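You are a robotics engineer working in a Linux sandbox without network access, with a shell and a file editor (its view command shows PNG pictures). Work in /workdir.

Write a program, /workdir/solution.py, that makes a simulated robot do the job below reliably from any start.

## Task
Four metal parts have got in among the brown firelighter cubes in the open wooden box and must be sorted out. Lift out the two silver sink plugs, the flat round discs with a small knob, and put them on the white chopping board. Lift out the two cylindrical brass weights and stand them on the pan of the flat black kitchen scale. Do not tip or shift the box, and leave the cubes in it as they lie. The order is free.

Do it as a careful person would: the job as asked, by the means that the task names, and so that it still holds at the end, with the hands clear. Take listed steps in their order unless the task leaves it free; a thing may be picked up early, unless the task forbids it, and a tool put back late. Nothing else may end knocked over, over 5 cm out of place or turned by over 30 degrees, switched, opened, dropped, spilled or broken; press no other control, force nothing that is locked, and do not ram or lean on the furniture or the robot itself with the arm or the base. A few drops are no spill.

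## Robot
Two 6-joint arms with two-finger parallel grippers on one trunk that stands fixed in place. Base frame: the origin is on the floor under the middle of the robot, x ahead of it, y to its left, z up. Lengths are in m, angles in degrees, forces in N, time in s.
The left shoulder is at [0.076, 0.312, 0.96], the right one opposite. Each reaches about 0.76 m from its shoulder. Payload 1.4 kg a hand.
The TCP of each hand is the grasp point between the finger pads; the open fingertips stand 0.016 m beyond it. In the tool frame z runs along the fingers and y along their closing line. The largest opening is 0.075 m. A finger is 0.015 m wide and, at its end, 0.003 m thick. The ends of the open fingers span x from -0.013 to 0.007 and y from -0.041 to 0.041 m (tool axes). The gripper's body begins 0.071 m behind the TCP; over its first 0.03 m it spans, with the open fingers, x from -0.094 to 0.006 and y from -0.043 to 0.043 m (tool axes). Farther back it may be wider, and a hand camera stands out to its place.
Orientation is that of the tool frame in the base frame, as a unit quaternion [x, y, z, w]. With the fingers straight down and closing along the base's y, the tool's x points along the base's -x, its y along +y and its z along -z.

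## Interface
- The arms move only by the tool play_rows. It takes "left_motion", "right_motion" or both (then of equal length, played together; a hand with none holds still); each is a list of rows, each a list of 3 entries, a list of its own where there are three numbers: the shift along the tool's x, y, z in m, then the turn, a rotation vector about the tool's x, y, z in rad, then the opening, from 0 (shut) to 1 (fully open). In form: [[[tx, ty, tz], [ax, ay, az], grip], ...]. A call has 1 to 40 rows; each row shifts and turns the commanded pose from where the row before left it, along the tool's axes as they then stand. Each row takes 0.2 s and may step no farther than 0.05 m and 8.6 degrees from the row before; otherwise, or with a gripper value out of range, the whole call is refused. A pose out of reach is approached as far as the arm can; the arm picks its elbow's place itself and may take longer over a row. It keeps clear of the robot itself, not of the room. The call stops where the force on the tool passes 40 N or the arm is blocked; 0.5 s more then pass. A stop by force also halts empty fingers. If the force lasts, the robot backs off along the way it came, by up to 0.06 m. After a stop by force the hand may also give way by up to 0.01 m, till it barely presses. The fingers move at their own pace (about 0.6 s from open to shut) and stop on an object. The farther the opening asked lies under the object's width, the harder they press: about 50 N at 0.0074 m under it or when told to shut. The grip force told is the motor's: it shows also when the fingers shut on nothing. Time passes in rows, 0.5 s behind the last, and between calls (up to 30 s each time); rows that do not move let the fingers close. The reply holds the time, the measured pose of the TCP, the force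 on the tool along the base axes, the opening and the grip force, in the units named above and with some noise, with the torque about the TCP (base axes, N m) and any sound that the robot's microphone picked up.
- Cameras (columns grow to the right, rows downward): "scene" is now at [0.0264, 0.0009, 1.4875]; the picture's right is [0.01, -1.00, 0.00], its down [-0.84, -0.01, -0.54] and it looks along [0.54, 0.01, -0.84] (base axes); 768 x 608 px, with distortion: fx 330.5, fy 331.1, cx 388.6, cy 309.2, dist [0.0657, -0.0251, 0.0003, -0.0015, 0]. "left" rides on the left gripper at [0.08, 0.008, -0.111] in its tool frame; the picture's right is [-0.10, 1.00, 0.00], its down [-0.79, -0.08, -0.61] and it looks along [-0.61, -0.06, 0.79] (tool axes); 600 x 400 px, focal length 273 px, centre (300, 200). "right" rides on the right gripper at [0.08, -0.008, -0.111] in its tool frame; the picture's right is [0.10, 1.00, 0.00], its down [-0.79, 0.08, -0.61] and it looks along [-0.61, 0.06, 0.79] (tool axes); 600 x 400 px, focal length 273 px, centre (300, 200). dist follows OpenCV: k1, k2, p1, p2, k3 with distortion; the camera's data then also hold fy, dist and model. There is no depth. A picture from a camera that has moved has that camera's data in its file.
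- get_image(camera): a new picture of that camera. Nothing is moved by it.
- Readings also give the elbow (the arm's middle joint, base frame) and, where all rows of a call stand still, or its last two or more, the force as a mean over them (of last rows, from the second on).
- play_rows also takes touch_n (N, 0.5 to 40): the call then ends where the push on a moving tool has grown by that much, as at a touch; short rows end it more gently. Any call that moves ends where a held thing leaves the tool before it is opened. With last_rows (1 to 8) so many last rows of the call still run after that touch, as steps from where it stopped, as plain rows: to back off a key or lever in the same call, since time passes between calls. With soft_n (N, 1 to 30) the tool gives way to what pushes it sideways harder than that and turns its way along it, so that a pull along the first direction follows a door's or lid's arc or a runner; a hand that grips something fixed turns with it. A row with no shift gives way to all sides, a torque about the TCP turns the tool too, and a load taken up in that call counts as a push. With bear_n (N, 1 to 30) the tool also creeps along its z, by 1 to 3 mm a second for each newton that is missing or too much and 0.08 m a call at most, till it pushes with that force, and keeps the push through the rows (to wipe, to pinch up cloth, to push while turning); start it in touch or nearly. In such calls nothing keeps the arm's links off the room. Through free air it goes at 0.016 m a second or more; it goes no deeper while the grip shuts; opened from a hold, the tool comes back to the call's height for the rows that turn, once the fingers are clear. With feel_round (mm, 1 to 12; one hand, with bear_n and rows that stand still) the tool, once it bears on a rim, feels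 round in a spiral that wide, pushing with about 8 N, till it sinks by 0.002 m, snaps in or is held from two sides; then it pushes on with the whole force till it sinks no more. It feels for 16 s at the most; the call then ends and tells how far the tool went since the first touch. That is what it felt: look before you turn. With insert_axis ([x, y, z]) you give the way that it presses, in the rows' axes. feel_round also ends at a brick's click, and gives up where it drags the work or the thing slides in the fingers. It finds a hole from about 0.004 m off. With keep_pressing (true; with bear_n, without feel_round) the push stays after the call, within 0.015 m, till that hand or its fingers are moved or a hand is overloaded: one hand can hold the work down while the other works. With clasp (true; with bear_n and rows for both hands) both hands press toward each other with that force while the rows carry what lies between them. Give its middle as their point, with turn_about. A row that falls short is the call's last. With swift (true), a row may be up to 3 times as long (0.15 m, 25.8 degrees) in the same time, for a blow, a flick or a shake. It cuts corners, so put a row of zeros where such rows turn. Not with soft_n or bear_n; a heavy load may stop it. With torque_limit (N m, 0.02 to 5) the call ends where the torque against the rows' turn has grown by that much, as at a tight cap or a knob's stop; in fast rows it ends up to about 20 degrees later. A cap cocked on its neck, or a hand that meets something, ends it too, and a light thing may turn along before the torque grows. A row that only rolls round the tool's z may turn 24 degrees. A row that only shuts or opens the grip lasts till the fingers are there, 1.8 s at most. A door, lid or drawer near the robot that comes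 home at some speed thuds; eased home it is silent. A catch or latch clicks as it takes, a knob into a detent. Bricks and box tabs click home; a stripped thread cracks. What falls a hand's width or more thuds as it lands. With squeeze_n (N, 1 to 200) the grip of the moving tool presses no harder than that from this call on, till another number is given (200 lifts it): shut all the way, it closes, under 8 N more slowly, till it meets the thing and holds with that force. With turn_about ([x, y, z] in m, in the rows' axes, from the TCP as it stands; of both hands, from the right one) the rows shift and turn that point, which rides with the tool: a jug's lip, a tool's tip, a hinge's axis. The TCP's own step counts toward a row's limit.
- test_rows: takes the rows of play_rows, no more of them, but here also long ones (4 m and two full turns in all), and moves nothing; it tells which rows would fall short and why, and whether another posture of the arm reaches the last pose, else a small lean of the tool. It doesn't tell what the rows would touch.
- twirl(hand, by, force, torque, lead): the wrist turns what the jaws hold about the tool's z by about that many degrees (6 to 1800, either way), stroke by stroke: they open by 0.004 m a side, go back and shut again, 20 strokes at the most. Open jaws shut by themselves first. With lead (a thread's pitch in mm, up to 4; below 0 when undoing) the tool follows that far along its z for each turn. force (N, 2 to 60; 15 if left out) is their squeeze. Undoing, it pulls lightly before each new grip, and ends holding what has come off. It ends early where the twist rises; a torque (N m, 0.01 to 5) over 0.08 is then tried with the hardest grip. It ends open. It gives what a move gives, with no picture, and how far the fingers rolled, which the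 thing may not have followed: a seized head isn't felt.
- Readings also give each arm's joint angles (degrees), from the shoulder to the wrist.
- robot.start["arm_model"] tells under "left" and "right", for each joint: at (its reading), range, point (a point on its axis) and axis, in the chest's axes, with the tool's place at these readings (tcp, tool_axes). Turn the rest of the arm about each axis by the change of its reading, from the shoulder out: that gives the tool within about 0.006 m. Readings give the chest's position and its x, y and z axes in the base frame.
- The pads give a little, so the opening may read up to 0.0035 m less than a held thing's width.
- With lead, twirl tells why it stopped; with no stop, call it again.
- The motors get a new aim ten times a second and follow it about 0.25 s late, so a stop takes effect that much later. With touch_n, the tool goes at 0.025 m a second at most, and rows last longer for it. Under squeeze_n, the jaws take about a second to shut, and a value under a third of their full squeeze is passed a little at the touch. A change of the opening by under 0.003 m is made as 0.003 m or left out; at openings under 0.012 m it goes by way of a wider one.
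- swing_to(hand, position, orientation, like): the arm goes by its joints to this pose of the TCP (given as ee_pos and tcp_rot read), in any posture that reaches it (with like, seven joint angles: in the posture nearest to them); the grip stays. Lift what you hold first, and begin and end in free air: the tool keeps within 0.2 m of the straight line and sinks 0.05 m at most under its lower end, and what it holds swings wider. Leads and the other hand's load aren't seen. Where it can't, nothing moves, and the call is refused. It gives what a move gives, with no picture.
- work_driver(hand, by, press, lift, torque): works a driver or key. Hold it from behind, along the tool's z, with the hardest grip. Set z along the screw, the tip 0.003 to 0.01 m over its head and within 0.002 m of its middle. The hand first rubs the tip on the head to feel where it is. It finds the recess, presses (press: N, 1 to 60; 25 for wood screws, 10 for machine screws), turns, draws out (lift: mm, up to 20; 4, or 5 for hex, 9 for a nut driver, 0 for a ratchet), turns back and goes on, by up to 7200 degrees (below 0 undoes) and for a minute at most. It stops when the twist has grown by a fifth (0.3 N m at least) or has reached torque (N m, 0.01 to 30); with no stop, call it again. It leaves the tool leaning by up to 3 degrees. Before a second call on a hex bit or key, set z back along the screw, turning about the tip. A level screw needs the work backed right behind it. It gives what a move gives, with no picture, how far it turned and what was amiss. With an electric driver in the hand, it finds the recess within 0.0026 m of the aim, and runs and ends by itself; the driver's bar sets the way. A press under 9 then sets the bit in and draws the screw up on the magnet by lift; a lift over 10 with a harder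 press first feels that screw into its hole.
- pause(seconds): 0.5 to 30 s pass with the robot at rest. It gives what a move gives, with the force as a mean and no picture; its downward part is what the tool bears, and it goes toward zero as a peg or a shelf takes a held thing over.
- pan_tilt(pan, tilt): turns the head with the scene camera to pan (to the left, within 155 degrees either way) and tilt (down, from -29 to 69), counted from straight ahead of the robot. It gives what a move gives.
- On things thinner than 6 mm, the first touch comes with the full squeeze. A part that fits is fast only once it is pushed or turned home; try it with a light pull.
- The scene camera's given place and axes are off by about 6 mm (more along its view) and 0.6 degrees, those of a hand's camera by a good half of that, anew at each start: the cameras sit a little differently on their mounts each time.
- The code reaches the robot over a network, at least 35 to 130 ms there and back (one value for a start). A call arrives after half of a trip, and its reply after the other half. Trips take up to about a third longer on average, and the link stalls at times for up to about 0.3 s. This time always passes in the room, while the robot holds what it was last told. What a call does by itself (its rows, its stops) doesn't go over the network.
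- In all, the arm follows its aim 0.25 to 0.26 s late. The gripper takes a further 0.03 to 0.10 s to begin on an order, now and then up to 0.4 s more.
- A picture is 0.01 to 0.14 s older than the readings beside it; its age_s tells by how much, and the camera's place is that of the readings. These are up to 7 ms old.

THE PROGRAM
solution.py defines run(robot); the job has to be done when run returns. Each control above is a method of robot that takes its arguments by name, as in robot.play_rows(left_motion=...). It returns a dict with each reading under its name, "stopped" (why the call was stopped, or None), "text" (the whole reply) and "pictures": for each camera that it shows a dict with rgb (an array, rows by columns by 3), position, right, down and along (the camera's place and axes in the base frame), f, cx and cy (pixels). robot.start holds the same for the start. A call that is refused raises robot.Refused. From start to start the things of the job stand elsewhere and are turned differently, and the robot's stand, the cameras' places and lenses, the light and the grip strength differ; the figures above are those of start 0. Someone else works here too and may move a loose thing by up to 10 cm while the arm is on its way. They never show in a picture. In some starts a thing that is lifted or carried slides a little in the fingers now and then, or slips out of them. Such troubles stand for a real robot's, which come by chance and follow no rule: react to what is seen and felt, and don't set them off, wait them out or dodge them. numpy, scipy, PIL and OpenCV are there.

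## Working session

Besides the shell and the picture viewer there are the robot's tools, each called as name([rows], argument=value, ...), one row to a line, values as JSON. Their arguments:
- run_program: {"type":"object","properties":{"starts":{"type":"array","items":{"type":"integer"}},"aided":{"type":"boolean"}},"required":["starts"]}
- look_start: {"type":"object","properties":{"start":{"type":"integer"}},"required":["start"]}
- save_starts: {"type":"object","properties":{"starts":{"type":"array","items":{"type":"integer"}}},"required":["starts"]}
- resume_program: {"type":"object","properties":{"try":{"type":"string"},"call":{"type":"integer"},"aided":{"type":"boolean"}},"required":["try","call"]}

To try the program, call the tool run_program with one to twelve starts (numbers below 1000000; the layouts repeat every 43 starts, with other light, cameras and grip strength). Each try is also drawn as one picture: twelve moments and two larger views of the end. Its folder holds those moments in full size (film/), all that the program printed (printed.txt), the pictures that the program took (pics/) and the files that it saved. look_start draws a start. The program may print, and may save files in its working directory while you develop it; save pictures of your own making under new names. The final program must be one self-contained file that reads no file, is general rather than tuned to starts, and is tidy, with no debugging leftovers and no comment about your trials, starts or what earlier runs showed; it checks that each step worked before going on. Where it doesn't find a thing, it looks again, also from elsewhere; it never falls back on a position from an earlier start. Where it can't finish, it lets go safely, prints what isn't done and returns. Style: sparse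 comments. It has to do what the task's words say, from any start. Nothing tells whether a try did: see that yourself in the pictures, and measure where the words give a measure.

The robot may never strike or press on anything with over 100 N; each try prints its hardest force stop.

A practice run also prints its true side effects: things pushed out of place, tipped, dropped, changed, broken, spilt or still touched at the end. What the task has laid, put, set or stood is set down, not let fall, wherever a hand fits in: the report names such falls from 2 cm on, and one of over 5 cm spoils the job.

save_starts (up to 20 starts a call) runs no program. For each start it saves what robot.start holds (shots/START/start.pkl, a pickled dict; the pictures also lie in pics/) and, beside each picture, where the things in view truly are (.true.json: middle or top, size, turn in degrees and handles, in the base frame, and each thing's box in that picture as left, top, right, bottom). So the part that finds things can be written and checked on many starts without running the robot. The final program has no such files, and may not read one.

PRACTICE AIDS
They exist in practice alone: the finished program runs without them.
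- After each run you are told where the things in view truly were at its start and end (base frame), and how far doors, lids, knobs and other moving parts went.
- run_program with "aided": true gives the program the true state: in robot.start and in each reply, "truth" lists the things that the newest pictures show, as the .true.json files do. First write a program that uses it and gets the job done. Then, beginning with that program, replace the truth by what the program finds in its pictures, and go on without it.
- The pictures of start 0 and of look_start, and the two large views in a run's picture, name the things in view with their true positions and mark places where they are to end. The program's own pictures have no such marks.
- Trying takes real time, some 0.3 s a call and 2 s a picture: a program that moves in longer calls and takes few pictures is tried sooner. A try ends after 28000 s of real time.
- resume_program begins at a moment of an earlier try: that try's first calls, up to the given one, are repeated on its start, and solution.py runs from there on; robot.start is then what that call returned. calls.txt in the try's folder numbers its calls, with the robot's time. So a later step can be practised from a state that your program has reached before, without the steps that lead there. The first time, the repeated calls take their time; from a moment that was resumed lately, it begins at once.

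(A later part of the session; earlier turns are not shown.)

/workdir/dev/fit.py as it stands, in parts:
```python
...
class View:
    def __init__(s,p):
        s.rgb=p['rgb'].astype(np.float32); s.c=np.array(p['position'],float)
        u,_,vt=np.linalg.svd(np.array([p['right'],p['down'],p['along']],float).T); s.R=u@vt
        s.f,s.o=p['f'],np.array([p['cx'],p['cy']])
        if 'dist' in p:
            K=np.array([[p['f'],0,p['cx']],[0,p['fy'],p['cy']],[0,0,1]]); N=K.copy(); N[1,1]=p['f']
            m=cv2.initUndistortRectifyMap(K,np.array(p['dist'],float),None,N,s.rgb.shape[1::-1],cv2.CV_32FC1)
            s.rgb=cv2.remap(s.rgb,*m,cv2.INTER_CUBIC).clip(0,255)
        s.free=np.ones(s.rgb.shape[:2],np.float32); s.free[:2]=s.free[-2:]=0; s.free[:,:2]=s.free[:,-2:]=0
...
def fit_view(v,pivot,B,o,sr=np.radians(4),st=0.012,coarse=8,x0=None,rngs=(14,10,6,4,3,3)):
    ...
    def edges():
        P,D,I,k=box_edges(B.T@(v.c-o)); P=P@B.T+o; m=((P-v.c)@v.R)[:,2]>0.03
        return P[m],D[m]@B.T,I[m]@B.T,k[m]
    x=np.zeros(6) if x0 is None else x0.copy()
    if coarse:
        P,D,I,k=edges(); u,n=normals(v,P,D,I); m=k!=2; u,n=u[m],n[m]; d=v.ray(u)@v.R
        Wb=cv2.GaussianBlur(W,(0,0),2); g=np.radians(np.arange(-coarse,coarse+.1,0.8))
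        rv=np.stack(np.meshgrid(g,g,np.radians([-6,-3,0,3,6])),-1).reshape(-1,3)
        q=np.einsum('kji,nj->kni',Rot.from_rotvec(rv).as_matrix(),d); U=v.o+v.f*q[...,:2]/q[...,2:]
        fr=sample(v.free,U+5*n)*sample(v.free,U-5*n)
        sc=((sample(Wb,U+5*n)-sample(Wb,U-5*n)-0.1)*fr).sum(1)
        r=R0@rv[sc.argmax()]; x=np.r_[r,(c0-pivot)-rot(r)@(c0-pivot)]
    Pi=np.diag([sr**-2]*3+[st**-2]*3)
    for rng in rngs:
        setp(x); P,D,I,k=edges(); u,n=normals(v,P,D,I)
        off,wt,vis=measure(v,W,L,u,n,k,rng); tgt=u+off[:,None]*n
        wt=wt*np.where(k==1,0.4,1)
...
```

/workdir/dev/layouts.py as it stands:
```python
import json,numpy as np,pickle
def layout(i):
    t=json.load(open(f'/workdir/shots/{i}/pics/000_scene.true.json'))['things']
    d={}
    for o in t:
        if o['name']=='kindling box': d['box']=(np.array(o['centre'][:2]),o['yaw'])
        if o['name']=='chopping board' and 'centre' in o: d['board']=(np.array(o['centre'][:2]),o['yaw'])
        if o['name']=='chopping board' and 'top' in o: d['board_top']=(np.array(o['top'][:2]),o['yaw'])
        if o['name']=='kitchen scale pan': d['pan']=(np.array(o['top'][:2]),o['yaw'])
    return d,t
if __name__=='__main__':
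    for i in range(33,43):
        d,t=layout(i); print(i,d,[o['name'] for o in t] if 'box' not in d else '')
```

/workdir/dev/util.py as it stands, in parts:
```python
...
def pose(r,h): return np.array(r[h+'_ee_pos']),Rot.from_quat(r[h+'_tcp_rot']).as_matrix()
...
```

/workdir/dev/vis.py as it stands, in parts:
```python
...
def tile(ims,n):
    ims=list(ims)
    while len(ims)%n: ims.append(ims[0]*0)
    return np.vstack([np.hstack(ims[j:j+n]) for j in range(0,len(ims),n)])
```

View /workdir/v/a.png

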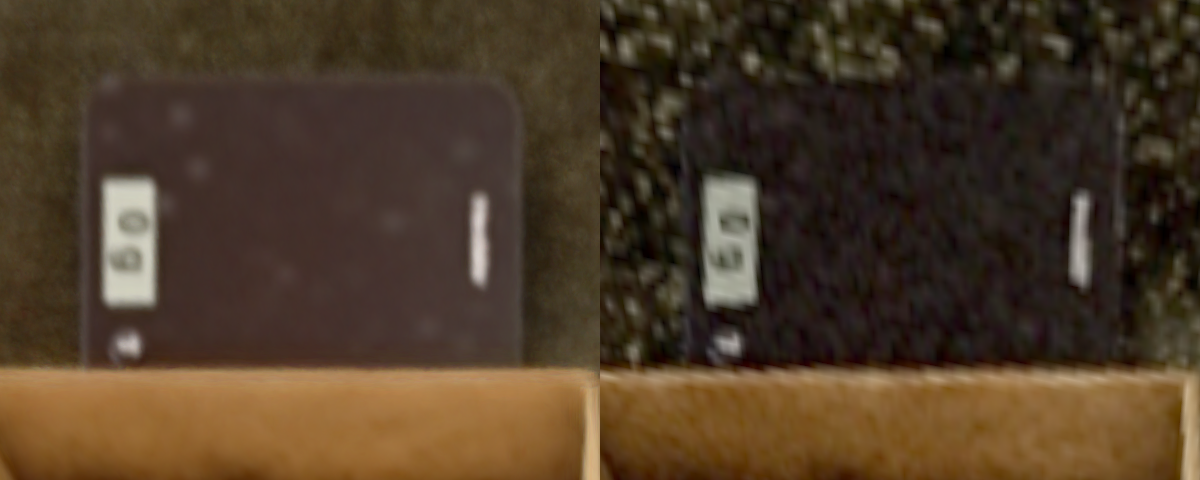

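```bash
mkdir -p /workdir/src; cd /workdir/src; cat > a_base.py <<'E'
"""Sorts two sink plugs and two brass weights out of a box of firelighters.

The head camera finds the box, the board and the scale. The box also serves as the
target on which each hand camera calibrates its arm and finds the parts.
"""
from dataclasses import dataclass

import cv2
import numpy as np
from scipy.spatial.transform import Rotation

DEG = np.pi / 180
UP = np.array([0.0, 0.0, 1.0])

COUNTER = 0.91
FLOOR, CUBE_TOP, RIM = COUNTER + 0.007, COUNTER + 0.025, COUNTER + 0.07
BOARD_TOP, SCALE_TOP = COUNTER + 0.009, COUNTER + 0.018
BOX, WALL = np.array([0.075, 0.15]), 0.007
BOARD, SCALE = np.array([0.125, 0.175]), np.array([0.085, 0.11])
PAN, PAN_MIDDLE = np.array([0.073, 0.07]), np.array([0.0, 0.018, 0.0])


class Trouble(Exception):
    """A step did not work as planned."""


# ---------------------------------------------------------------- geometry

def rx(a):
    c, s = np.cos(a), np.sin(a)
    return np.array([[1, 0, 0], [0, c, -s], [0, s, c]])


def ry(a):
    c, s = np.cos(a), np.sin(a)
    return np.array([[c, 0, s], [0, 1, 0], [-s, 0, c]])


def rz(a):
    c, s = np.cos(a), np.sin(a)
    return np.array([[c, -s, 0], [s, c, 0], [0, 0, 1]])


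def rot(vector):
    return cv2.Rodrigues(np.asarray(vector, float))[0]


def rotvec(matrix):
    return Rotation.from_matrix(matrix).as_rotvec()


def unit(v):
    return v / (np.linalg.norm(v, axis=-1, keepdims=True) + 1e-12)


def grid(*axes):
    return np.stack(np.meshgrid(*axes, indexing="ij"), -1).reshape(-1, len(axes))


def outside(local, half):
    """Signed distance from a centred rectangle."""
    x, y = np.abs(local[..., 0]) - half[0], np.abs(local[..., 1]) - half[1]
    return np.hypot(np.maximum(x, 0), np.maximum(y, 0)) + np.minimum(np.maximum(x, y), 0)


class Frame:
    """Place and heading of a thing on the counter; heights stay absolute."""

    def __init__(self, xy, yaw):
        self.origin, self.yaw, self.axes = np.array([xy[0], xy[1], 0.0]), yaw, rz(yaw)

    def world(self, points):
        return points @ self.axes.T + self.origin

    def local(self, points):
        return (points - self.origin) @ self.axes

    def shift_from(self, other):
        return np.linalg.norm(self.origin - other.origin) + 0.15 * abs(np.sin(self.yaw - other.yaw))


# ---------------------------------------------------------------- kinematics

SIDE = {"left": 1, "right": -1}
UPPER, FORE, FORE_BEND = 0.264, np.hypot(0.245, 0.06), np.arctan2(0.06, 0.245)
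SHOULDER, WRIST, TCP = 0.02, 0.074, np.array([0.044, 0.0, 0.1663])
LEVEL = ry(90 * DEG)
LOWEST = np.array([-140, -80, 28, -83, 8, -112]) * DEG
HIGHEST = np.array([140, 110, 165, 83, 172, 112]) * DEG


def arm_base(hand):
    return np.array([0.06, 0.3 * SIDE[hand], 0.96])


def tool(heading, tilt, roll=0.0):
    """Tool axes for fingers tilted from straight down toward a heading."""
    return rz(heading) @ ry(np.pi / 2 - tilt) @ rx(roll) @ LEVEL


def forward(hand, q):
    s = SIDE[hand]
    R = rz(-s * q[0])
    p = arm_base(hand) + SHOULDER * R[:, 0]
    for angle, link in ((q[1], (0, 0, UPPER)), (q[2] - np.pi / 2, (0.245, 0, 0.06)), (q[3], (WRIST, 0, 0))):
        R = R @ ry(angle)
        p = p + R @ link
    R = R @ rz(s * (q[4] - np.pi / 2)) @ rx(-s * q[5]) @ LEVEL
    return p + R @ TCP, R


def inverse(hand, p, R):
    s = SIDE[hand]
    w = p - R @ TCP - arm_base(hand)
    swing = np.arctan2(w[1], w[0])
    M = rz(-swing) @ R
    yaw, pitch = np.arcsin(min(1, max(-1, M[1, 2]))), np.arctan2(-M[2, 2], M[0, 2])
    u, v = np.hypot(w[0], w[1]) - SHOULDER - WRIST * np.cos(pitch), w[2] + WRIST * np.sin(pitch)
    d = np.hypot(u, v)
    if not 0.05 < d < UPPER + FORE:
        return None
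    N = rz(-yaw) @ ry(-pitch) @ M[:, 1]
    lift = np.arctan2(u, v) - np.arccos((UPPER**2 + d * d - FORE**2) / (2 * UPPER * d))
    elbow = np.pi + FORE_BEND - np.arccos((UPPER**2 + FORE**2 - d * d) / (2 * UPPER * FORE))
    return np.array([-s * swing, lift, elbow, pitch - lift - elbow + np.pi / 2,
                     np.pi / 2 + s * yaw, -s * np.arctan2(N[2], N[1])])


def camera_mount(hand):
    s = SIDE[hand]
    right, along = unit(np.array([-0.0978 * s, 0.9952, 0])), np.array([-0.6091, -0.0598 * s, 0.7908])
    along = unit(along - right * (right @ along))
    return np.array([0.0804, 0.0079 * s, -0.1108]), np.array([right, np.cross(along, right), along]).T


E
cat > b_see.py <<'E'
# ---------------------------------------------------------------- pictures

def sample(image, pixels):
    shape = pixels.shape[:-1]
    n = int(np.prod(shape))
    table = np.zeros((n // 1024 * 1024 + 1024, 2), np.float32)
    table[:n] = pixels.reshape(-1, 2).clip(-9, 9999)
    values = cv2.remap(image, table.reshape(-1, 1024, 2), None, cv2.INTER_LINEAR)
    return values.reshape((-1,) + image.shape[2:])[:n].reshape(shape + image.shape[2:])


def blur(image, sigma):
    return cv2.GaussianBlur(image, (0, 0), sigma)


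class View:
    """An undistorted picture and its camera's pose."""

    def __init__(self, picture):
        self.rgb = picture["rgb"].astype(np.float32)
        self.eye = np.array(picture["position"], float)
        u, _, vt = np.linalg.svd(np.array([picture[k] for k in ("right", "down", "along")], float).T)
        self.axes = u @ vt
        self.f, self.centre = picture["f"], np.array([picture["cx"], picture["cy"]], float)
        if "dist" in picture:
            ideal = np.array([[self.f, 0, self.centre[0]], [0, self.f, self.centre[1]], [0, 0, 1]])
            real = ideal.copy()
            real[1, 1] = picture.get("fy", self.f)
            maps = cv2.initUndistortRectifyMap(real, np.array(picture["dist"], float), None, ideal,
                                               self.rgb.shape[1::-1], cv2.CV_32FC1)
            self.rgb = cv2.remap(self.rgb, *maps, cv2.INTER_CUBIC).clip(0, 255)
        self.free = np.zeros(self.rgb.shape[:2], np.float32)
        self.free[2:-2, 2:-2] = 1
        r, g, b = cv2.split(blur(self.rgb, 0.8))
        self.wood = np.clip((r - b - 10) / (0.25 * r + 12), 0, 1) * np.clip((r - g) / (0.08 * r + 3), 0, 1)
        self.light = np.log(blur(self.rgb, 0.6).mean(2) + 10)

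    def pixels(self, points):
        v = (points - self.eye) @ self.axes
        return self.centre + self.f * v[..., :2] / np.maximum(v[..., 2:], 1e-3)

    def normals(self, points, along):
        u = self.pixels(points)
        t = unit(self.pixels(points + 1e-4 * along) - u)
        return u, np.stack([-t[..., 1], t[..., 0]], -1)


# ---------------------------------------------------------------- box, board and scale

def search(feature, score, period):
    """Best Frame for a score made of a feature's means over rectangles, seen from above."""
    middle, yaws = np.array([0.6, 0.0]), np.arange(0, period, 4) * DEG
    for step, reach, slack in ((0.005, 0.9, 0.65), (0.0015, 0.27, 0.015)):
        g = np.arange(-round(reach / step), round(reach / step) + 1) * step
        plane = grid(g, g).reshape(len(g), len(g), 2)
        above = feature(middle + plane)
        allowed = (np.linalg.norm(plane, axis=2) < slack)
        best = (-np.inf, None)
        for yaw in yaws:
            turn = cv2.getRotationMatrix2D((len(g) // 2, len(g) // 2), -yaw / DEG, 1)
            turned = cv2.warpAffine(above, turn, above.shape[:2])

            def mean(x, y, hx, hy):
                size = (2 * int(hy / step) + 1, 2 * int(hx / step) + 1)
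                return np.roll(cv2.blur(turned, size), (-round(x / step), -round(y / step)), (0, 1))

            xy = middle + plane @ rz(yaw)[:2, :2].T
            values = np.where(allowed & (np.abs(xy[..., 0] - 0.6) < 0.35), score(mean), -np.inf)
            k = np.unravel_index(values.argmax(), values.shape)
            if values[k] > best[0]:
                best = (values[k], Frame(xy[k], yaw))
        if best[1] is None:
            break
        middle, yaws = best[1].origin[:2], best[1].yaw + np.arange(-3, 3.1, 0.75) * DEG
    return best


def at_height(view, image, xy, z):
    return sample(image, view.pixels(np.dstack([xy, np.full(xy.shape[:2], z)])))


def side_steps(mean, half, band):
    """How much a feature rises into a rectangle across each of its sides."""
    hx, hy = half
    return np.array([mean(s * (hx - band), 0, band, hy) - mean(s * (hx + band), 0, band, hy) for s in (-1, 1)]
                    + [mean(0, s * (hy - band), hx, band) - mean(0, s * (hy + band), hx, band) for s in (-1, 1)])


def find_box(view):
    def feature(xy):
        return np.minimum(at_height(view, view.wood, xy, RIM), at_height(view, view.wood, xy, COUNTER))

    value, box = search(feature, lambda mean: mean(0, 0, *BOX) + side_steps(mean, BOX, 0.01).mean(0), 180)
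    if value < 1.0:
        return None
    spread = np.diag(np.array([0.3 * DEG, 0.3 * DEG, 5 * DEG, 0.01, 0.01, 0.002]) ** 2)
    pivot = box.origin + RIM * UP
    x, _, share, _ = fit_box(view, box, pivot, spread, (6, 4, 3, 3))
    return Frame(pivot - x[3:], box.yaw - x[2]) if share > 0.5 else None


def find_board(view):
    white = np.log(blur(view.rgb, 0.7).min(2) + 25)

    def score(mean):
        steps = np.clip(side_steps(mean, BOARD, 0.008), -1, 1.5)
        return steps.mean(0) + steps.min(0) + mean(0, 0, *BOARD) - np.log(255)

    value, board = search(lambda xy: at_height(view, white, xy, BOARD_TOP), score, 180)
    print("board", round(float(value), 2))  # DEV
    return board if value > 0.3 else None


def find_scale(view):
    pale = np.log(blur(view.rgb, 0.6)[..., 1:].min(2) + 20)

    def score(mean):
        pan = mean(*PAN_MIDDLE[:2], 0.04, 0.06)
        around = [mean(0, -0.062, 0.032, 0.007), mean(0, -0.106, 0.032, 0.004),
                  mean(0.039, -0.0855, 0.005, 0.013), mean(-0.039, -0.0855, 0.005, 0.013)]
        display = mean(0, -0.0855, 0.031, 0.013) - np.maximum(np.max(around, 0), pan)
        beside = np.maximum(mean(0, 0.077, 0.03, 0.005), mean(0, 0.103, 0.03, 0.005))
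        logo = mean(0, 0.09, 0.022, 0.004) - np.maximum(beside, pan)
        return np.minimum(display, 2 * logo) + 0.5 * (display + logo)

    value, scale = search(lambda xy: at_height(view, pale, xy, SCALE_TOP), score, 360)
    print("scale", round(float(value), 2))  # DEV
    return scale if value > 0.7 else None


FOOT, SKYLINE, LIP, CORNER = range(4)


def box_edges(box, eye):
    """Points on the box's visible rounded edges, with directions, wood sides and kinds."""
    eye, half, radius = box.local(eye), np.array([0.0746, 0.15]), 0.0028
    rows = []

    def add(a, za, b, zb, inward, kind):
        a, b = np.r_[a, za], np.r_[b, zb]
        n = round(np.linalg.norm(b - a) / 0.005)
        side = unit(np.cross(b - a, a - eye))
        side *= np.sign(side @ inward)
        points = a + (b - a) * np.linspace(0.08, 0.92, n)[:, None] - radius * side
        rows.append(np.hstack([points, np.tile(np.r_[unit(b - a), side, kind], (n, 1))]))

    corners = np.array([[1, 1], [-1, 1], [-1, -1], [1, -1]])
    faces = (corners + np.roll(corners, -1, 0)) / 2
    beyond = faces @ eye[:2] - np.abs(faces) @ BOX
    outer, inner = half - radius, half - 0.0074 + radius
    low, high = COUNTER + radius - 0.0004, RIM - radius + 0.0003
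    for i, face in enumerate(faces):
        a, b = corners[i], corners[(i + 1) % 4]
        if beyond[i] > 0:
            add(a * outer, low, b * outer, low, np.r_[-face, 1], FOOT)
        else:
            add(a * outer, high, b * outer, high, np.r_[-face, -1], SKYLINE)
        if beyond[i] > -WALL:
            add(a * inner, high, b * inner, high, np.r_[face, -1], LIP)
        if (beyond[i] > 0) != (beyond[i - 1] > 0):
            add(a * outer, COUNTER, a * outer, RIM, np.r_[-a, 0], CORNER)
    e = np.vstack(rows)
    return box.world(e[:, :3]), e[:, 3:6] @ box.axes.T, e[:, 6:9] @ box.axes.T, e[:, 9]


def edges_in_view(view, box):
    points, along, inward, kinds = box_edges(box, view.eye)
    u, n = view.normals(points, along)
    n *= np.sign(((view.pixels(points + 1e-4 * inward) - u) * n).sum(1))[:, None]
    ahead = (points - view.eye) @ view.axes[:, 2] > 0.03
    return points[ahead], u[ahead], n[ahead], kinds[ahead]


def measure_edges(view, u, n, kinds, reach):
    """Offset along each normal to the likeliest box edge, and the trust in it."""
    s = np.arange(-reach - 4, reach + 4.01, 0.5)
    t = np.stack([-n[:, 1], n[:, 0]], 1)
    pixels = u[:, None, None] + s[:, None, None] * n[:, None, None] + np.array([[-2], [0], [2]]) * t[:, None, None]
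    wood, colour, light, free = (sample(im, pixels).mean(2) for im in (view.wood, view.rgb, view.light, view.free))
    k = np.arange(8, len(s) - 8)

    def band(profile, first, last):
        return np.mean([profile[:, k + m] for m in range(first, last + 1)], 0)

    slope = np.linalg.norm(colour[:, 2:] - colour[:, :-2], axis=2)
    sharp = np.sqrt(slope[:, k - 1] / (np.linalg.norm(colour[:, k], axis=2) + 40))
    into_wood = np.clip(band(wood, 3, 8) - band(wood, -8, -3), 0, 1)
    onto_lip = np.clip(2 * (band(light, 2, 4) - band(light, -4, -2)), 0, 1) * band(wood, 2, 5)
    value = np.where((kinds == LIP)[:, None], onto_lip, into_wood) * sharp
    value *= (band(free, -7, 7) > 0.99) * np.exp(-0.5 * (s[k] / reach) ** 2)
    window = k[value.argmax(1)][:, None] + np.arange(-4, 5)
    peak = np.take_along_axis(slope, window - 1, 1)
    peak = np.clip(peak - 0.5 * peak.max(1, keepdims=True), 0, None) + 1e-9
    top = value.max(1)
    return (s[window] * peak).sum(1) / peak.sum(1), np.clip(top / 0.15, 0, 1) * (top > 0.03)


def likely_turns(view, box, count):
    """Turns of the camera that lay the box's outline on the wood in the picture."""
    _, u, n, kinds = edges_in_view(view, box)
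    u, n = u[kinds != LIP], n[kinds != LIP]
    rays = np.c_[(u - view.centre) / view.f, np.ones(len(u))]
    angles = np.arange(-8, 8.1, 0.8)
    turns = grid(angles, angles, np.arange(-6, 7, 3)) * DEG
    v = np.einsum("kji,nj->kni", Rotation.from_rotvec(turns).as_matrix(), rays)
    u = view.centre + view.f * v[..., :2] / v[..., 2:]
    wood = blur(view.wood, 2)
    free = sample(view.free, u + 5 * n) * sample(view.free, u - 5 * n)
    value = ((sample(wood, u + 5 * n) - sample(wood, u - 5 * n) - 0.1) * free).sum(1)
    for _ in range(count):
        best = turns[value.argmax()]
        value[np.linalg.norm(turns - best, axis=1) < 2.9 * DEG] = -np.inf
        yield view.axes @ best


def fit_box(view, box, pivot, spread, reaches, start=np.zeros(6)):
    """Turn about the pivot and shift that fit the camera to the box; the view is left as it was.

    Also gives the fit's information matrix, and the share and number of edge points that agree.
    """
    eye, axes, prior, x = view.eye, view.axes, np.linalg.inv(spread), start

    def place():
        view.axes, view.eye = rot(x[:3]) @ axes, pivot + rot(x[:3]) @ (eye - pivot) + x[3:]

    for reach in reaches:
        place()
        points, u, n, kinds = edges_in_view(view, box)
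        offset, trust = measure_edges(view, u, n, kinds, reach)
        target, seen = u + offset[:, None] * n, sample(view.free, u) > 0.99
        for _ in range(5):
            place()
            u = view.pixels(points)
            miss = ((target - u) * n).sum(1)
            depth = np.maximum((points - view.eye) @ view.axes[:, 2:], 0.02)
            g = np.c_[view.f * n, -((u - view.centre) * n).sum(1)] / depth @ view.axes.T
            J = -np.c_[np.cross(points - pivot - x[3:], g), g]
            weight = trust * np.where(kinds == FOOT, 0.4, 1) / (1 + (miss / (0.2 * reach)) ** 2) ** 2 / 4
            information = J.T @ (weight[:, None] * J)
            x = x + np.linalg.solve(information + prior, J.T @ (weight * miss) - prior @ x)
    view.eye, view.axes = eye, axes
    agreeing = ((np.abs(miss) < 1.3) & (trust > 0.1)).sum()
    return x, information, agreeing / max(1, seen.sum()), agreeing


E
cat > /workdir/dev/t13.py <<'E'
import sys,pickle,time,numpy as np
exec(open('/workdir/src/a_base.py').read()+open('/workdir/src/b_see.py').read())
from layouts import layout
np.set_printoptions(precision=1,suppress=True)
import io,contextlib
for i in range(43):
    s=pickle.load(open(f'/workdir/shots/{i}/start.pkl','rb')); v=View(s['pictures']['scene']); d,t=layout(i)
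    a=d['pan'][1]*DEG; o=d['pan'][0]-rz(a)[:2,:2]@[-.19,.018]; t0=time.time()
    f=io.StringIO()
    with contextlib.redirect_stdout(f): r=find_box(v),find_board(v),find_scale(v)
    T=(Frame(o,a),Frame(d['board_top'][0],d['board_top'][1]*DEG),Frame(o+rz(a)[:2,:2]@[-.19,0],a))
    print(i,*[None if x is None else np.r_[(x.origin-y.origin)[:2]*1000,((x.yaw-y.yaw)/DEG+p/2)%p-p/2] for x,y,p in zip(r,T,(180,180,360))],f.getvalue().split()[1::2],round(time.time()-t0,1))
E
cd /workdir/dev; python t13.py
```

```text
0 [-5.2  1.6 -0.4] [-8.5  3.1 -3.5] [-3.5  1.   0. ] ['1.55', '2.69'] 0.8
1 [ 0.9 -6.8 -0.1] [ 0.4  1.2 -2.5] [-2.5 -5.   0. ] ['1.8', '2.35'] 0.8
2 [-4.1  6.3  0.3] [-5.8  8.8 -3.5] [-5.   7.5  0. ] ['2.8', '2.68'] 0.9
3 [ 0.6 10.3  0.3] [ 1.3 13.9 -3.5] [ 5. 13.  0.] ['1.84', '2.67'] 0.8
4 [-8.7 -3.   0.6] [-3.9 -3.5 -2.5] [-10.   -2.5   0.8] ['1.87', '2.58'] 0.8
5 [ 2.9 -2.8  0.1] [ 3.4 -0.1 -3.5] [ 6.5 -1.5  0.8] ['1.73', '2.65'] 0.9
6 [4.3 2.  0.3] [ 8.   1.5 -3.2] [10.   3.  -0.8] ['1.47', '2.51'] 0.8
7 [ 2.6 -0.  -0.5] [ 3.5 -2.5 -4. ] [ 8.5 -3.   0. ] ['1.41', '2.54'] 0.8
8 [ 2.1  0.2 -0.2] [ 1.9  2.7 -2.8] [6.5 1.5 0. ] ['2.71', '2.66'] 0.8
9 [ 6.9 -2.8  0.4] [11.  -4.9 -2.8] [ 9.  -3.5  0.8] ['2.01', '2.46'] 0.9
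10 [-10.1  -7.5   0.7] [-9.1 -6.8 -2.2] [-13.5  -8.    1.5] ['1.78', '2.51'] 0.8
11 [-5.8  3.6  0.6] [ 0.6  6.2 -2. ] [-4.5  5.   0. ] ['1.51', '2.31'] 0.9
12 [23.9  9.4  0.1] [24.7  6.8 -3.3] [36.1  9.7  1. ] ['1.97', '2.07'] 0.9
13 [ 6.2 -3.5 -0.3] [ 7.6 -5.6 -2.8] [13.5 -1.   0. ] ['2.09', '2.7'] 0.8
14 [-3.  -4.2 -0.7] [-4.4 -6.3 -3.2] [-2.  -6.5  0. ] ['2.38', '2.52'] 0.7
15 [-5.2  1.3 -0.3] [-4.9  2.  -3.5] [-1.5  2.5  0. ] ['2.31', '2.65'] 0.7
16 [-6.   6.2  0.5] [-4.7 11.8 -3. ] [-7.   6.5  1.5] ['1.38', '2.16'] 0.8
17 [ 6.4 -7.5  0.2] [ 9.5 -9.  -3.5] [11.5 -8.5  0. ] ['2.34', '2.49'] 0.9
18 [14.2  0.5  0.1] [23.2 -0.1 -2.2] [23.5  5.   0. ] ['0.98', '2.19'] 0.8
19 [-5.6  0.9 -0.6] [-8.8  4.  -3.3] [-9.2  0.8 -0.5] ['1.76', '2.4'] 0.8
20 [-0.   3.9 -0.3] [-3.6  6.5 -3.5] [0. 2. 0.] ['2.6', '2.64'] 0.9
21 [-4.   2.8  0.5] [ 2.1  3.  -2.8] [0.5 5.  0. ] ['2.4', '2.62'] 0.8
22 [3.4 3.2 0.6] [ 7.1  0.9 -3. ] [9.  2.8 1. ] ['2.46', '2.15'] 0.8
23 None [21.3 -7.7 -2.8] [20.   1.   0.8] ['1.4', '2.51'] 0.9
24 [5.4 3.9 0.6] [15.2  4.2 -3. ] [13.   8.   0.8] ['2.36', '2.68'] 0.9
25 [-5.5 -0.6 -0.2] [-6.2 -0.8 -3.5] [-3.9 -1.2  0.2] ['1.86', '2.38'] 0.9
26 [ 6.  -3.  -0.3] [ 8.5 -4.6 -2.8] [10.  -1.5  0. ] ['2.19', '2.53'] 0.9
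27 [ 6.2 -1.9  0.1] [13.7 -4.5 -2.8] [12.5  0.   0. ] ['1.45', '2.53'] 0.9
28 [-0.9 -6.1 -0.3] [-2. -4. -3.] [ 0.5 -6.5  0. ] ['1.16', '2.63'] 0.8
29 [-3.5 -4.6  0.3] [-2.5 -5.  -3. ] [-3.5 -5.   0.8] ['1.67', '2.63'] 0.8
30 [ 2.3 -7.9  0.2] [  6.4 -11.   -3. ] [ 8.5 -7.5  0. ] ['1.72', '2.57'] 0.9
31 [ 7.  -4.8  0.6] [14.6 -5.1 -2. ] [13.  -2.   0.8] ['2.2', '2.6'] 0.8
32 [-3.1  6.8  0.3] [-1.4  7.8 -3.2] [0.5 8.5 0. ] ['1.59', '2.46'] 0.9
33 [ 4.2 -1.4 -0.1] [ 8.3 -2.7 -2.5] [8.5 1.  0. ] ['2.53', '2.69'] 0.8
34 [3.8 0.3 0.1] [ 6.6  0.3 -3. ] [ 7.  -0.1  0.2] ['2.46', '2.24'] 0.8
35 [ 1.5 -5.2 -0.2] [ 4.7 -8.9 -3.5] [ 8.5 -4.5  0. ] ['1.58', '2.34'] 0.9
36 [-3.3  1.9 -0.9] [-11.1   4.7  -3.5] [-4.5  0.   0. ] ['1.5', '2.3'] 0.8
37 [-5.9  0.2 -0.5] [-12.2   1.8  -3.5] [-5.  -1.5  0. ] ['1.77', '2.38'] 0.9
38 [-2.4 -3.1 -0.6] [-9.9 -0.1 -2.8] [-4. -5.  0.] ['1.93', '2.35'] 0.9
39 [ -7.8 -32.2   0.6] [-7.8  1.  -2.8] [-10.   -4.    0.8] ['2.56', '2.58'] 0.9
40 [8.6 0.4 0.5] [16.5  1.1 -2.5] [14.5  3.5  0. ] ['1.2', '2.3'] 0.9
41 [-9.2  4.6  0.4] [-2.7  5.2 -2.8] [-5.   7.5  0.8] ['1.72', '2.62'] 0.8
42 [ 7.3 -0.7 -0.2] [ 7.7  3.5 -2.8] [11.  2.  0.] ['2.01', '2.44'] 0.8
```

```bash
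cd /workdir/src; python - <<'E'
s=open('b_see.py').read()
a=s.index('def find_box(view):'); b=s.index('def find_board')
s=s[:a]+'''def find_box(view, camera_spread):
    """The box, and the turn and shift of the camera that its known shape asks for."""
    def feature(xy):
        return np.minimum(at_height(view, view.wood, xy, RIM), at_height(view, view.wood, xy, COUNTER))

    value, box = search(feature, lambda mean: mean(0, 0, *BOX) + side_steps(mean, BOX, 0.01).mean(0), 180)
    if value < 1.0:
        return None, None
    pivot = box.origin + RIM * UP
    A = np.eye(6)
    A[3:, :3] = np.cross(np.eye(3), pivot - view.eye).T
    box_spread = np.diag(np.array([1e-4, 1e-4, 5 * DEG, 0.03, 0.03, 1e-4]) ** 2)
    spread = A @ camera_spread @ A.T + box_spread
    x, _, share, _ = fit_box(view, box, pivot, spread, (6, 4, 3, 3))
    print("box", round(float(value), 2), round(share, 2))  # DEV
    if share < 0.65:
        return None, None
    y = np.linalg.solve(spread, x)
    moved = box_spread @ y
    return Frame(pivot - moved[3:], box.yaw - moved[2]), camera_spread @ A.T @ y


'''+s[b:]
open('b_see.py','w').write(s)
E
cat > /workdir/dev/t13.py <<'E'
import sys,pickle,time,numpy as np
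exec(open('/workdir/src/a_base.py').read()+open('/workdir/src/b_see.py').read())
from layouts import layout
np.set_printoptions(precision=1,suppress=True)
import io,contextlib
for sr,st in ((1e-3,1e-5),(0.6,.007),(1,.012)):
  E=[];Q=[]
  for i in range(43):
    if i in(23,39,21,0,2,5,10,13,24,29): continue
    s=pickle.load(open(f'/workdir/shots/{i}/start.pkl','rb')); v=View(s['pictures']['scene']); d,t=layout(i)
    a=d['pan'][1]*DEG; o=d['pan'][0]-rz(a)[:2,:2]@[-.19,.018]; t0=time.time()
    f=io.StringIO()
    with contextlib.redirect_stdout(f):
        b,x=find_box(v,np.diag([sr*DEG]*3+[st]*3)**2)
        if b is None: print(i,file=sys.stderr); continue
        v.axes=rot(x[:3])@v.axes; v.eye=v.eye+x[3:]
        r=b,find_board(v),find_scale(v)
    T=(Frame(o,a),Frame(d['board_top'][0],d['board_top'][1]*DEG),Frame(o+rz(a)[:2,:2]@[-.19,0],a))
    Bf=Frame(b.origin,b.yaw+np.pi*round((a-b.yaw)/np.pi))
    E.append(np.r_[(b.origin-T[0].origin)[:2],[(Bf.local(r[k].origin)-T[0].local(T[k].origin))[:2] for k in(1,2)][0],(Bf.local(r[2].origin)-T[0].local(T[2].origin))[:2]]*1000); Q.append(float(f.getvalue().split()[2]))
  E=np.array(E); print(E.mean(0),E.std(0),np.abs(E).max(0),min(Q),np.median(Q))
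E
cd /workdir/dev; python t13.py
```

```text
[ 1.4 -0.5 -1.  -1.1 -2.5 -1.3] [6.8 4.5 2.6 3.4 2.5 2. ] [24.  10.4  6.4  8.8  8.4  8.5] 0.67 0.865
[-3.2  0.5  2.1 -3.3  0.3 -0.3] [4.3 4.4 1.6 2.2 1.  0.9] [14.1  9.8  6.1  9.4  2.6  2.5] 0.8 0.96
[-3.3  0.5  2.9 -3.6  0.8 -0.4] [4.3 4.3 1.7 2.  0.9 0.9] [13.8  9.5  7.4  9.5  3.   2.6] 0.8 0.9618
```

```bash
cd /workdir/dev; cat > t14.py <<'E'
import pickle,numpy as np
exec(open('/workdir/src/a_base.py').read())
np.set_printoptions(precision=4,suppress=True,linewidth=150)
for i in range(0,43,6):
    s=pickle.load(open(f'/workdir/shots/{i}/start.pkl','rb'))
    for h in SIDE:
        p=np.array(s[h+'_ee_pos']);R=Rotation.from_quat(s[h+'_tcp_rot']).as_matrix();c=s['pictures'][h]
        q=inverse(h,p,R); p1,R1=forward(h,q)
        print(i,h,R.T@(np.array(c['position'])-p),R.T@c['along'],R.T@c['right'],c['f'],np.abs(p1-p).max().round(5),np.abs(R1-R).max().round(5),np.abs(q/DEG-np.delete(s[h+'_joint angles'],2)).max().round(2))
print(s['left_tcp_rot'],s['left_ee_pos'],c['along'],c['position'],list(s.keys()))
E
python t14.py
```

```text
0 left [ 0.0803  0.0072 -0.1112] [-0.6089 -0.0579  0.7912] [-0.0964  0.9953 -0.0014] 272.9 0.0 0.0 0.1
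0 right [ 0.0803 -0.0079 -0.1105] [-0.6086  0.0613  0.7911] [ 0.0981  0.9952 -0.0016] 272.9 0.0 0.0 0.09
6 left [ 0.0804  0.0077 -0.1111] [-0.6088 -0.0607  0.791 ] [-0.0985  0.9951  0.0005] 272.9 0.0 0.0 0.1
6 right [ 0.0805 -0.0078 -0.1104] [-0.6084  0.0605  0.7912] [ 0.0975  0.9952 -0.0012] 272.9 0.0 0.0 0.06
12 left [ 0.0808  0.0077 -0.1111] [-0.6105 -0.0605  0.7898] [-0.0969  0.9953  0.0015] 272.9 0.0 0.0 0.08
12 right [ 0.0802 -0.008  -0.1107] [-0.6104  0.0597  0.7898] [0.0975 0.9953 0.0002] 272.9 0.0 0.0 0.06
18 left [ 0.0814  0.0075 -0.1112] [-0.6091 -0.0591  0.7909] [-0.0971  0.9952 -0.0004] 272.9 0.0 0.0 0.1
18 right [ 0.0804 -0.0078 -0.1108] [-0.6087  0.0587  0.7913] [0.0973 0.9952 0.0009] 272.9 0.0 0.0 0.06
24 left [ 0.0808  0.008  -0.1113] [-0.6087 -0.0613  0.791 ] [-0.0988  0.9952  0.0011] 272.9 0.0 0.0 0.07
24 right [ 0.08   -0.0076 -0.1106] [-0.6082  0.0583  0.7918] [0.0979 0.9952 0.0021] 272.9 0.0 0.0 0.08
30 left [ 0.0801  0.0084 -0.1112] [-0.6074 -0.0593  0.7921] [-0.0992  0.995  -0.0018] 272.9 0.0 0.0 0.09
30 right [ 0.0805 -0.0079 -0.1103] [-0.608   0.0578  0.7919] [0.0961 0.9954 0.001 ] 272.9 0.0 0.0 0.11
36 left [ 0.0808  0.0076 -0.1111] [-0.6094 -0.0595  0.7907] [-0.0985  0.9951 -0.001 ] 272.9 0.0 0.0 0.06
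36 right [ 0.0817 -0.0077 -0.1097] [-0.6104  0.0596  0.7898] [0.0978 0.9952 0.0005] 272.9 0.0 0.0 0.08
42 left [ 0.0802  0.0079 -0.1114] [-0.6108 -0.0583  0.7897] [-0.0978  0.9952 -0.0022] 272.9 0.0 0.0 0.09
42 right [ 0.0806 -0.0076 -0.1103] [-0.611   0.06    0.7893] [ 0.097   0.9953 -0.0006] 272.9 0.0 0.0 0.12
[0.003, 1.0, -0.003, 0.001] [0.3058, 0.2986, 1.0331] [ 0.6096  0.0528 -0.7909] [ 0.1559 -0.4692  1.1448] ['stopped', 'text', 'clock', 'left_ee_pos', 'left_tcp_rot', 'left_wrist_force', 'left_ft_torque', 'left_width', 'left_finger_force', 'left_joint angles', 'left_elbow', 'right_ee_pos', 'right_tcp_rot', 'right_wrist_force', 'right_ft_torque', 'right_width', 'right_finger_force', 'right_joint angles', 'right_elbow', 'chest position', 'chest axes', 'head pan, tilt', 'pictures', 'arm_model']
```

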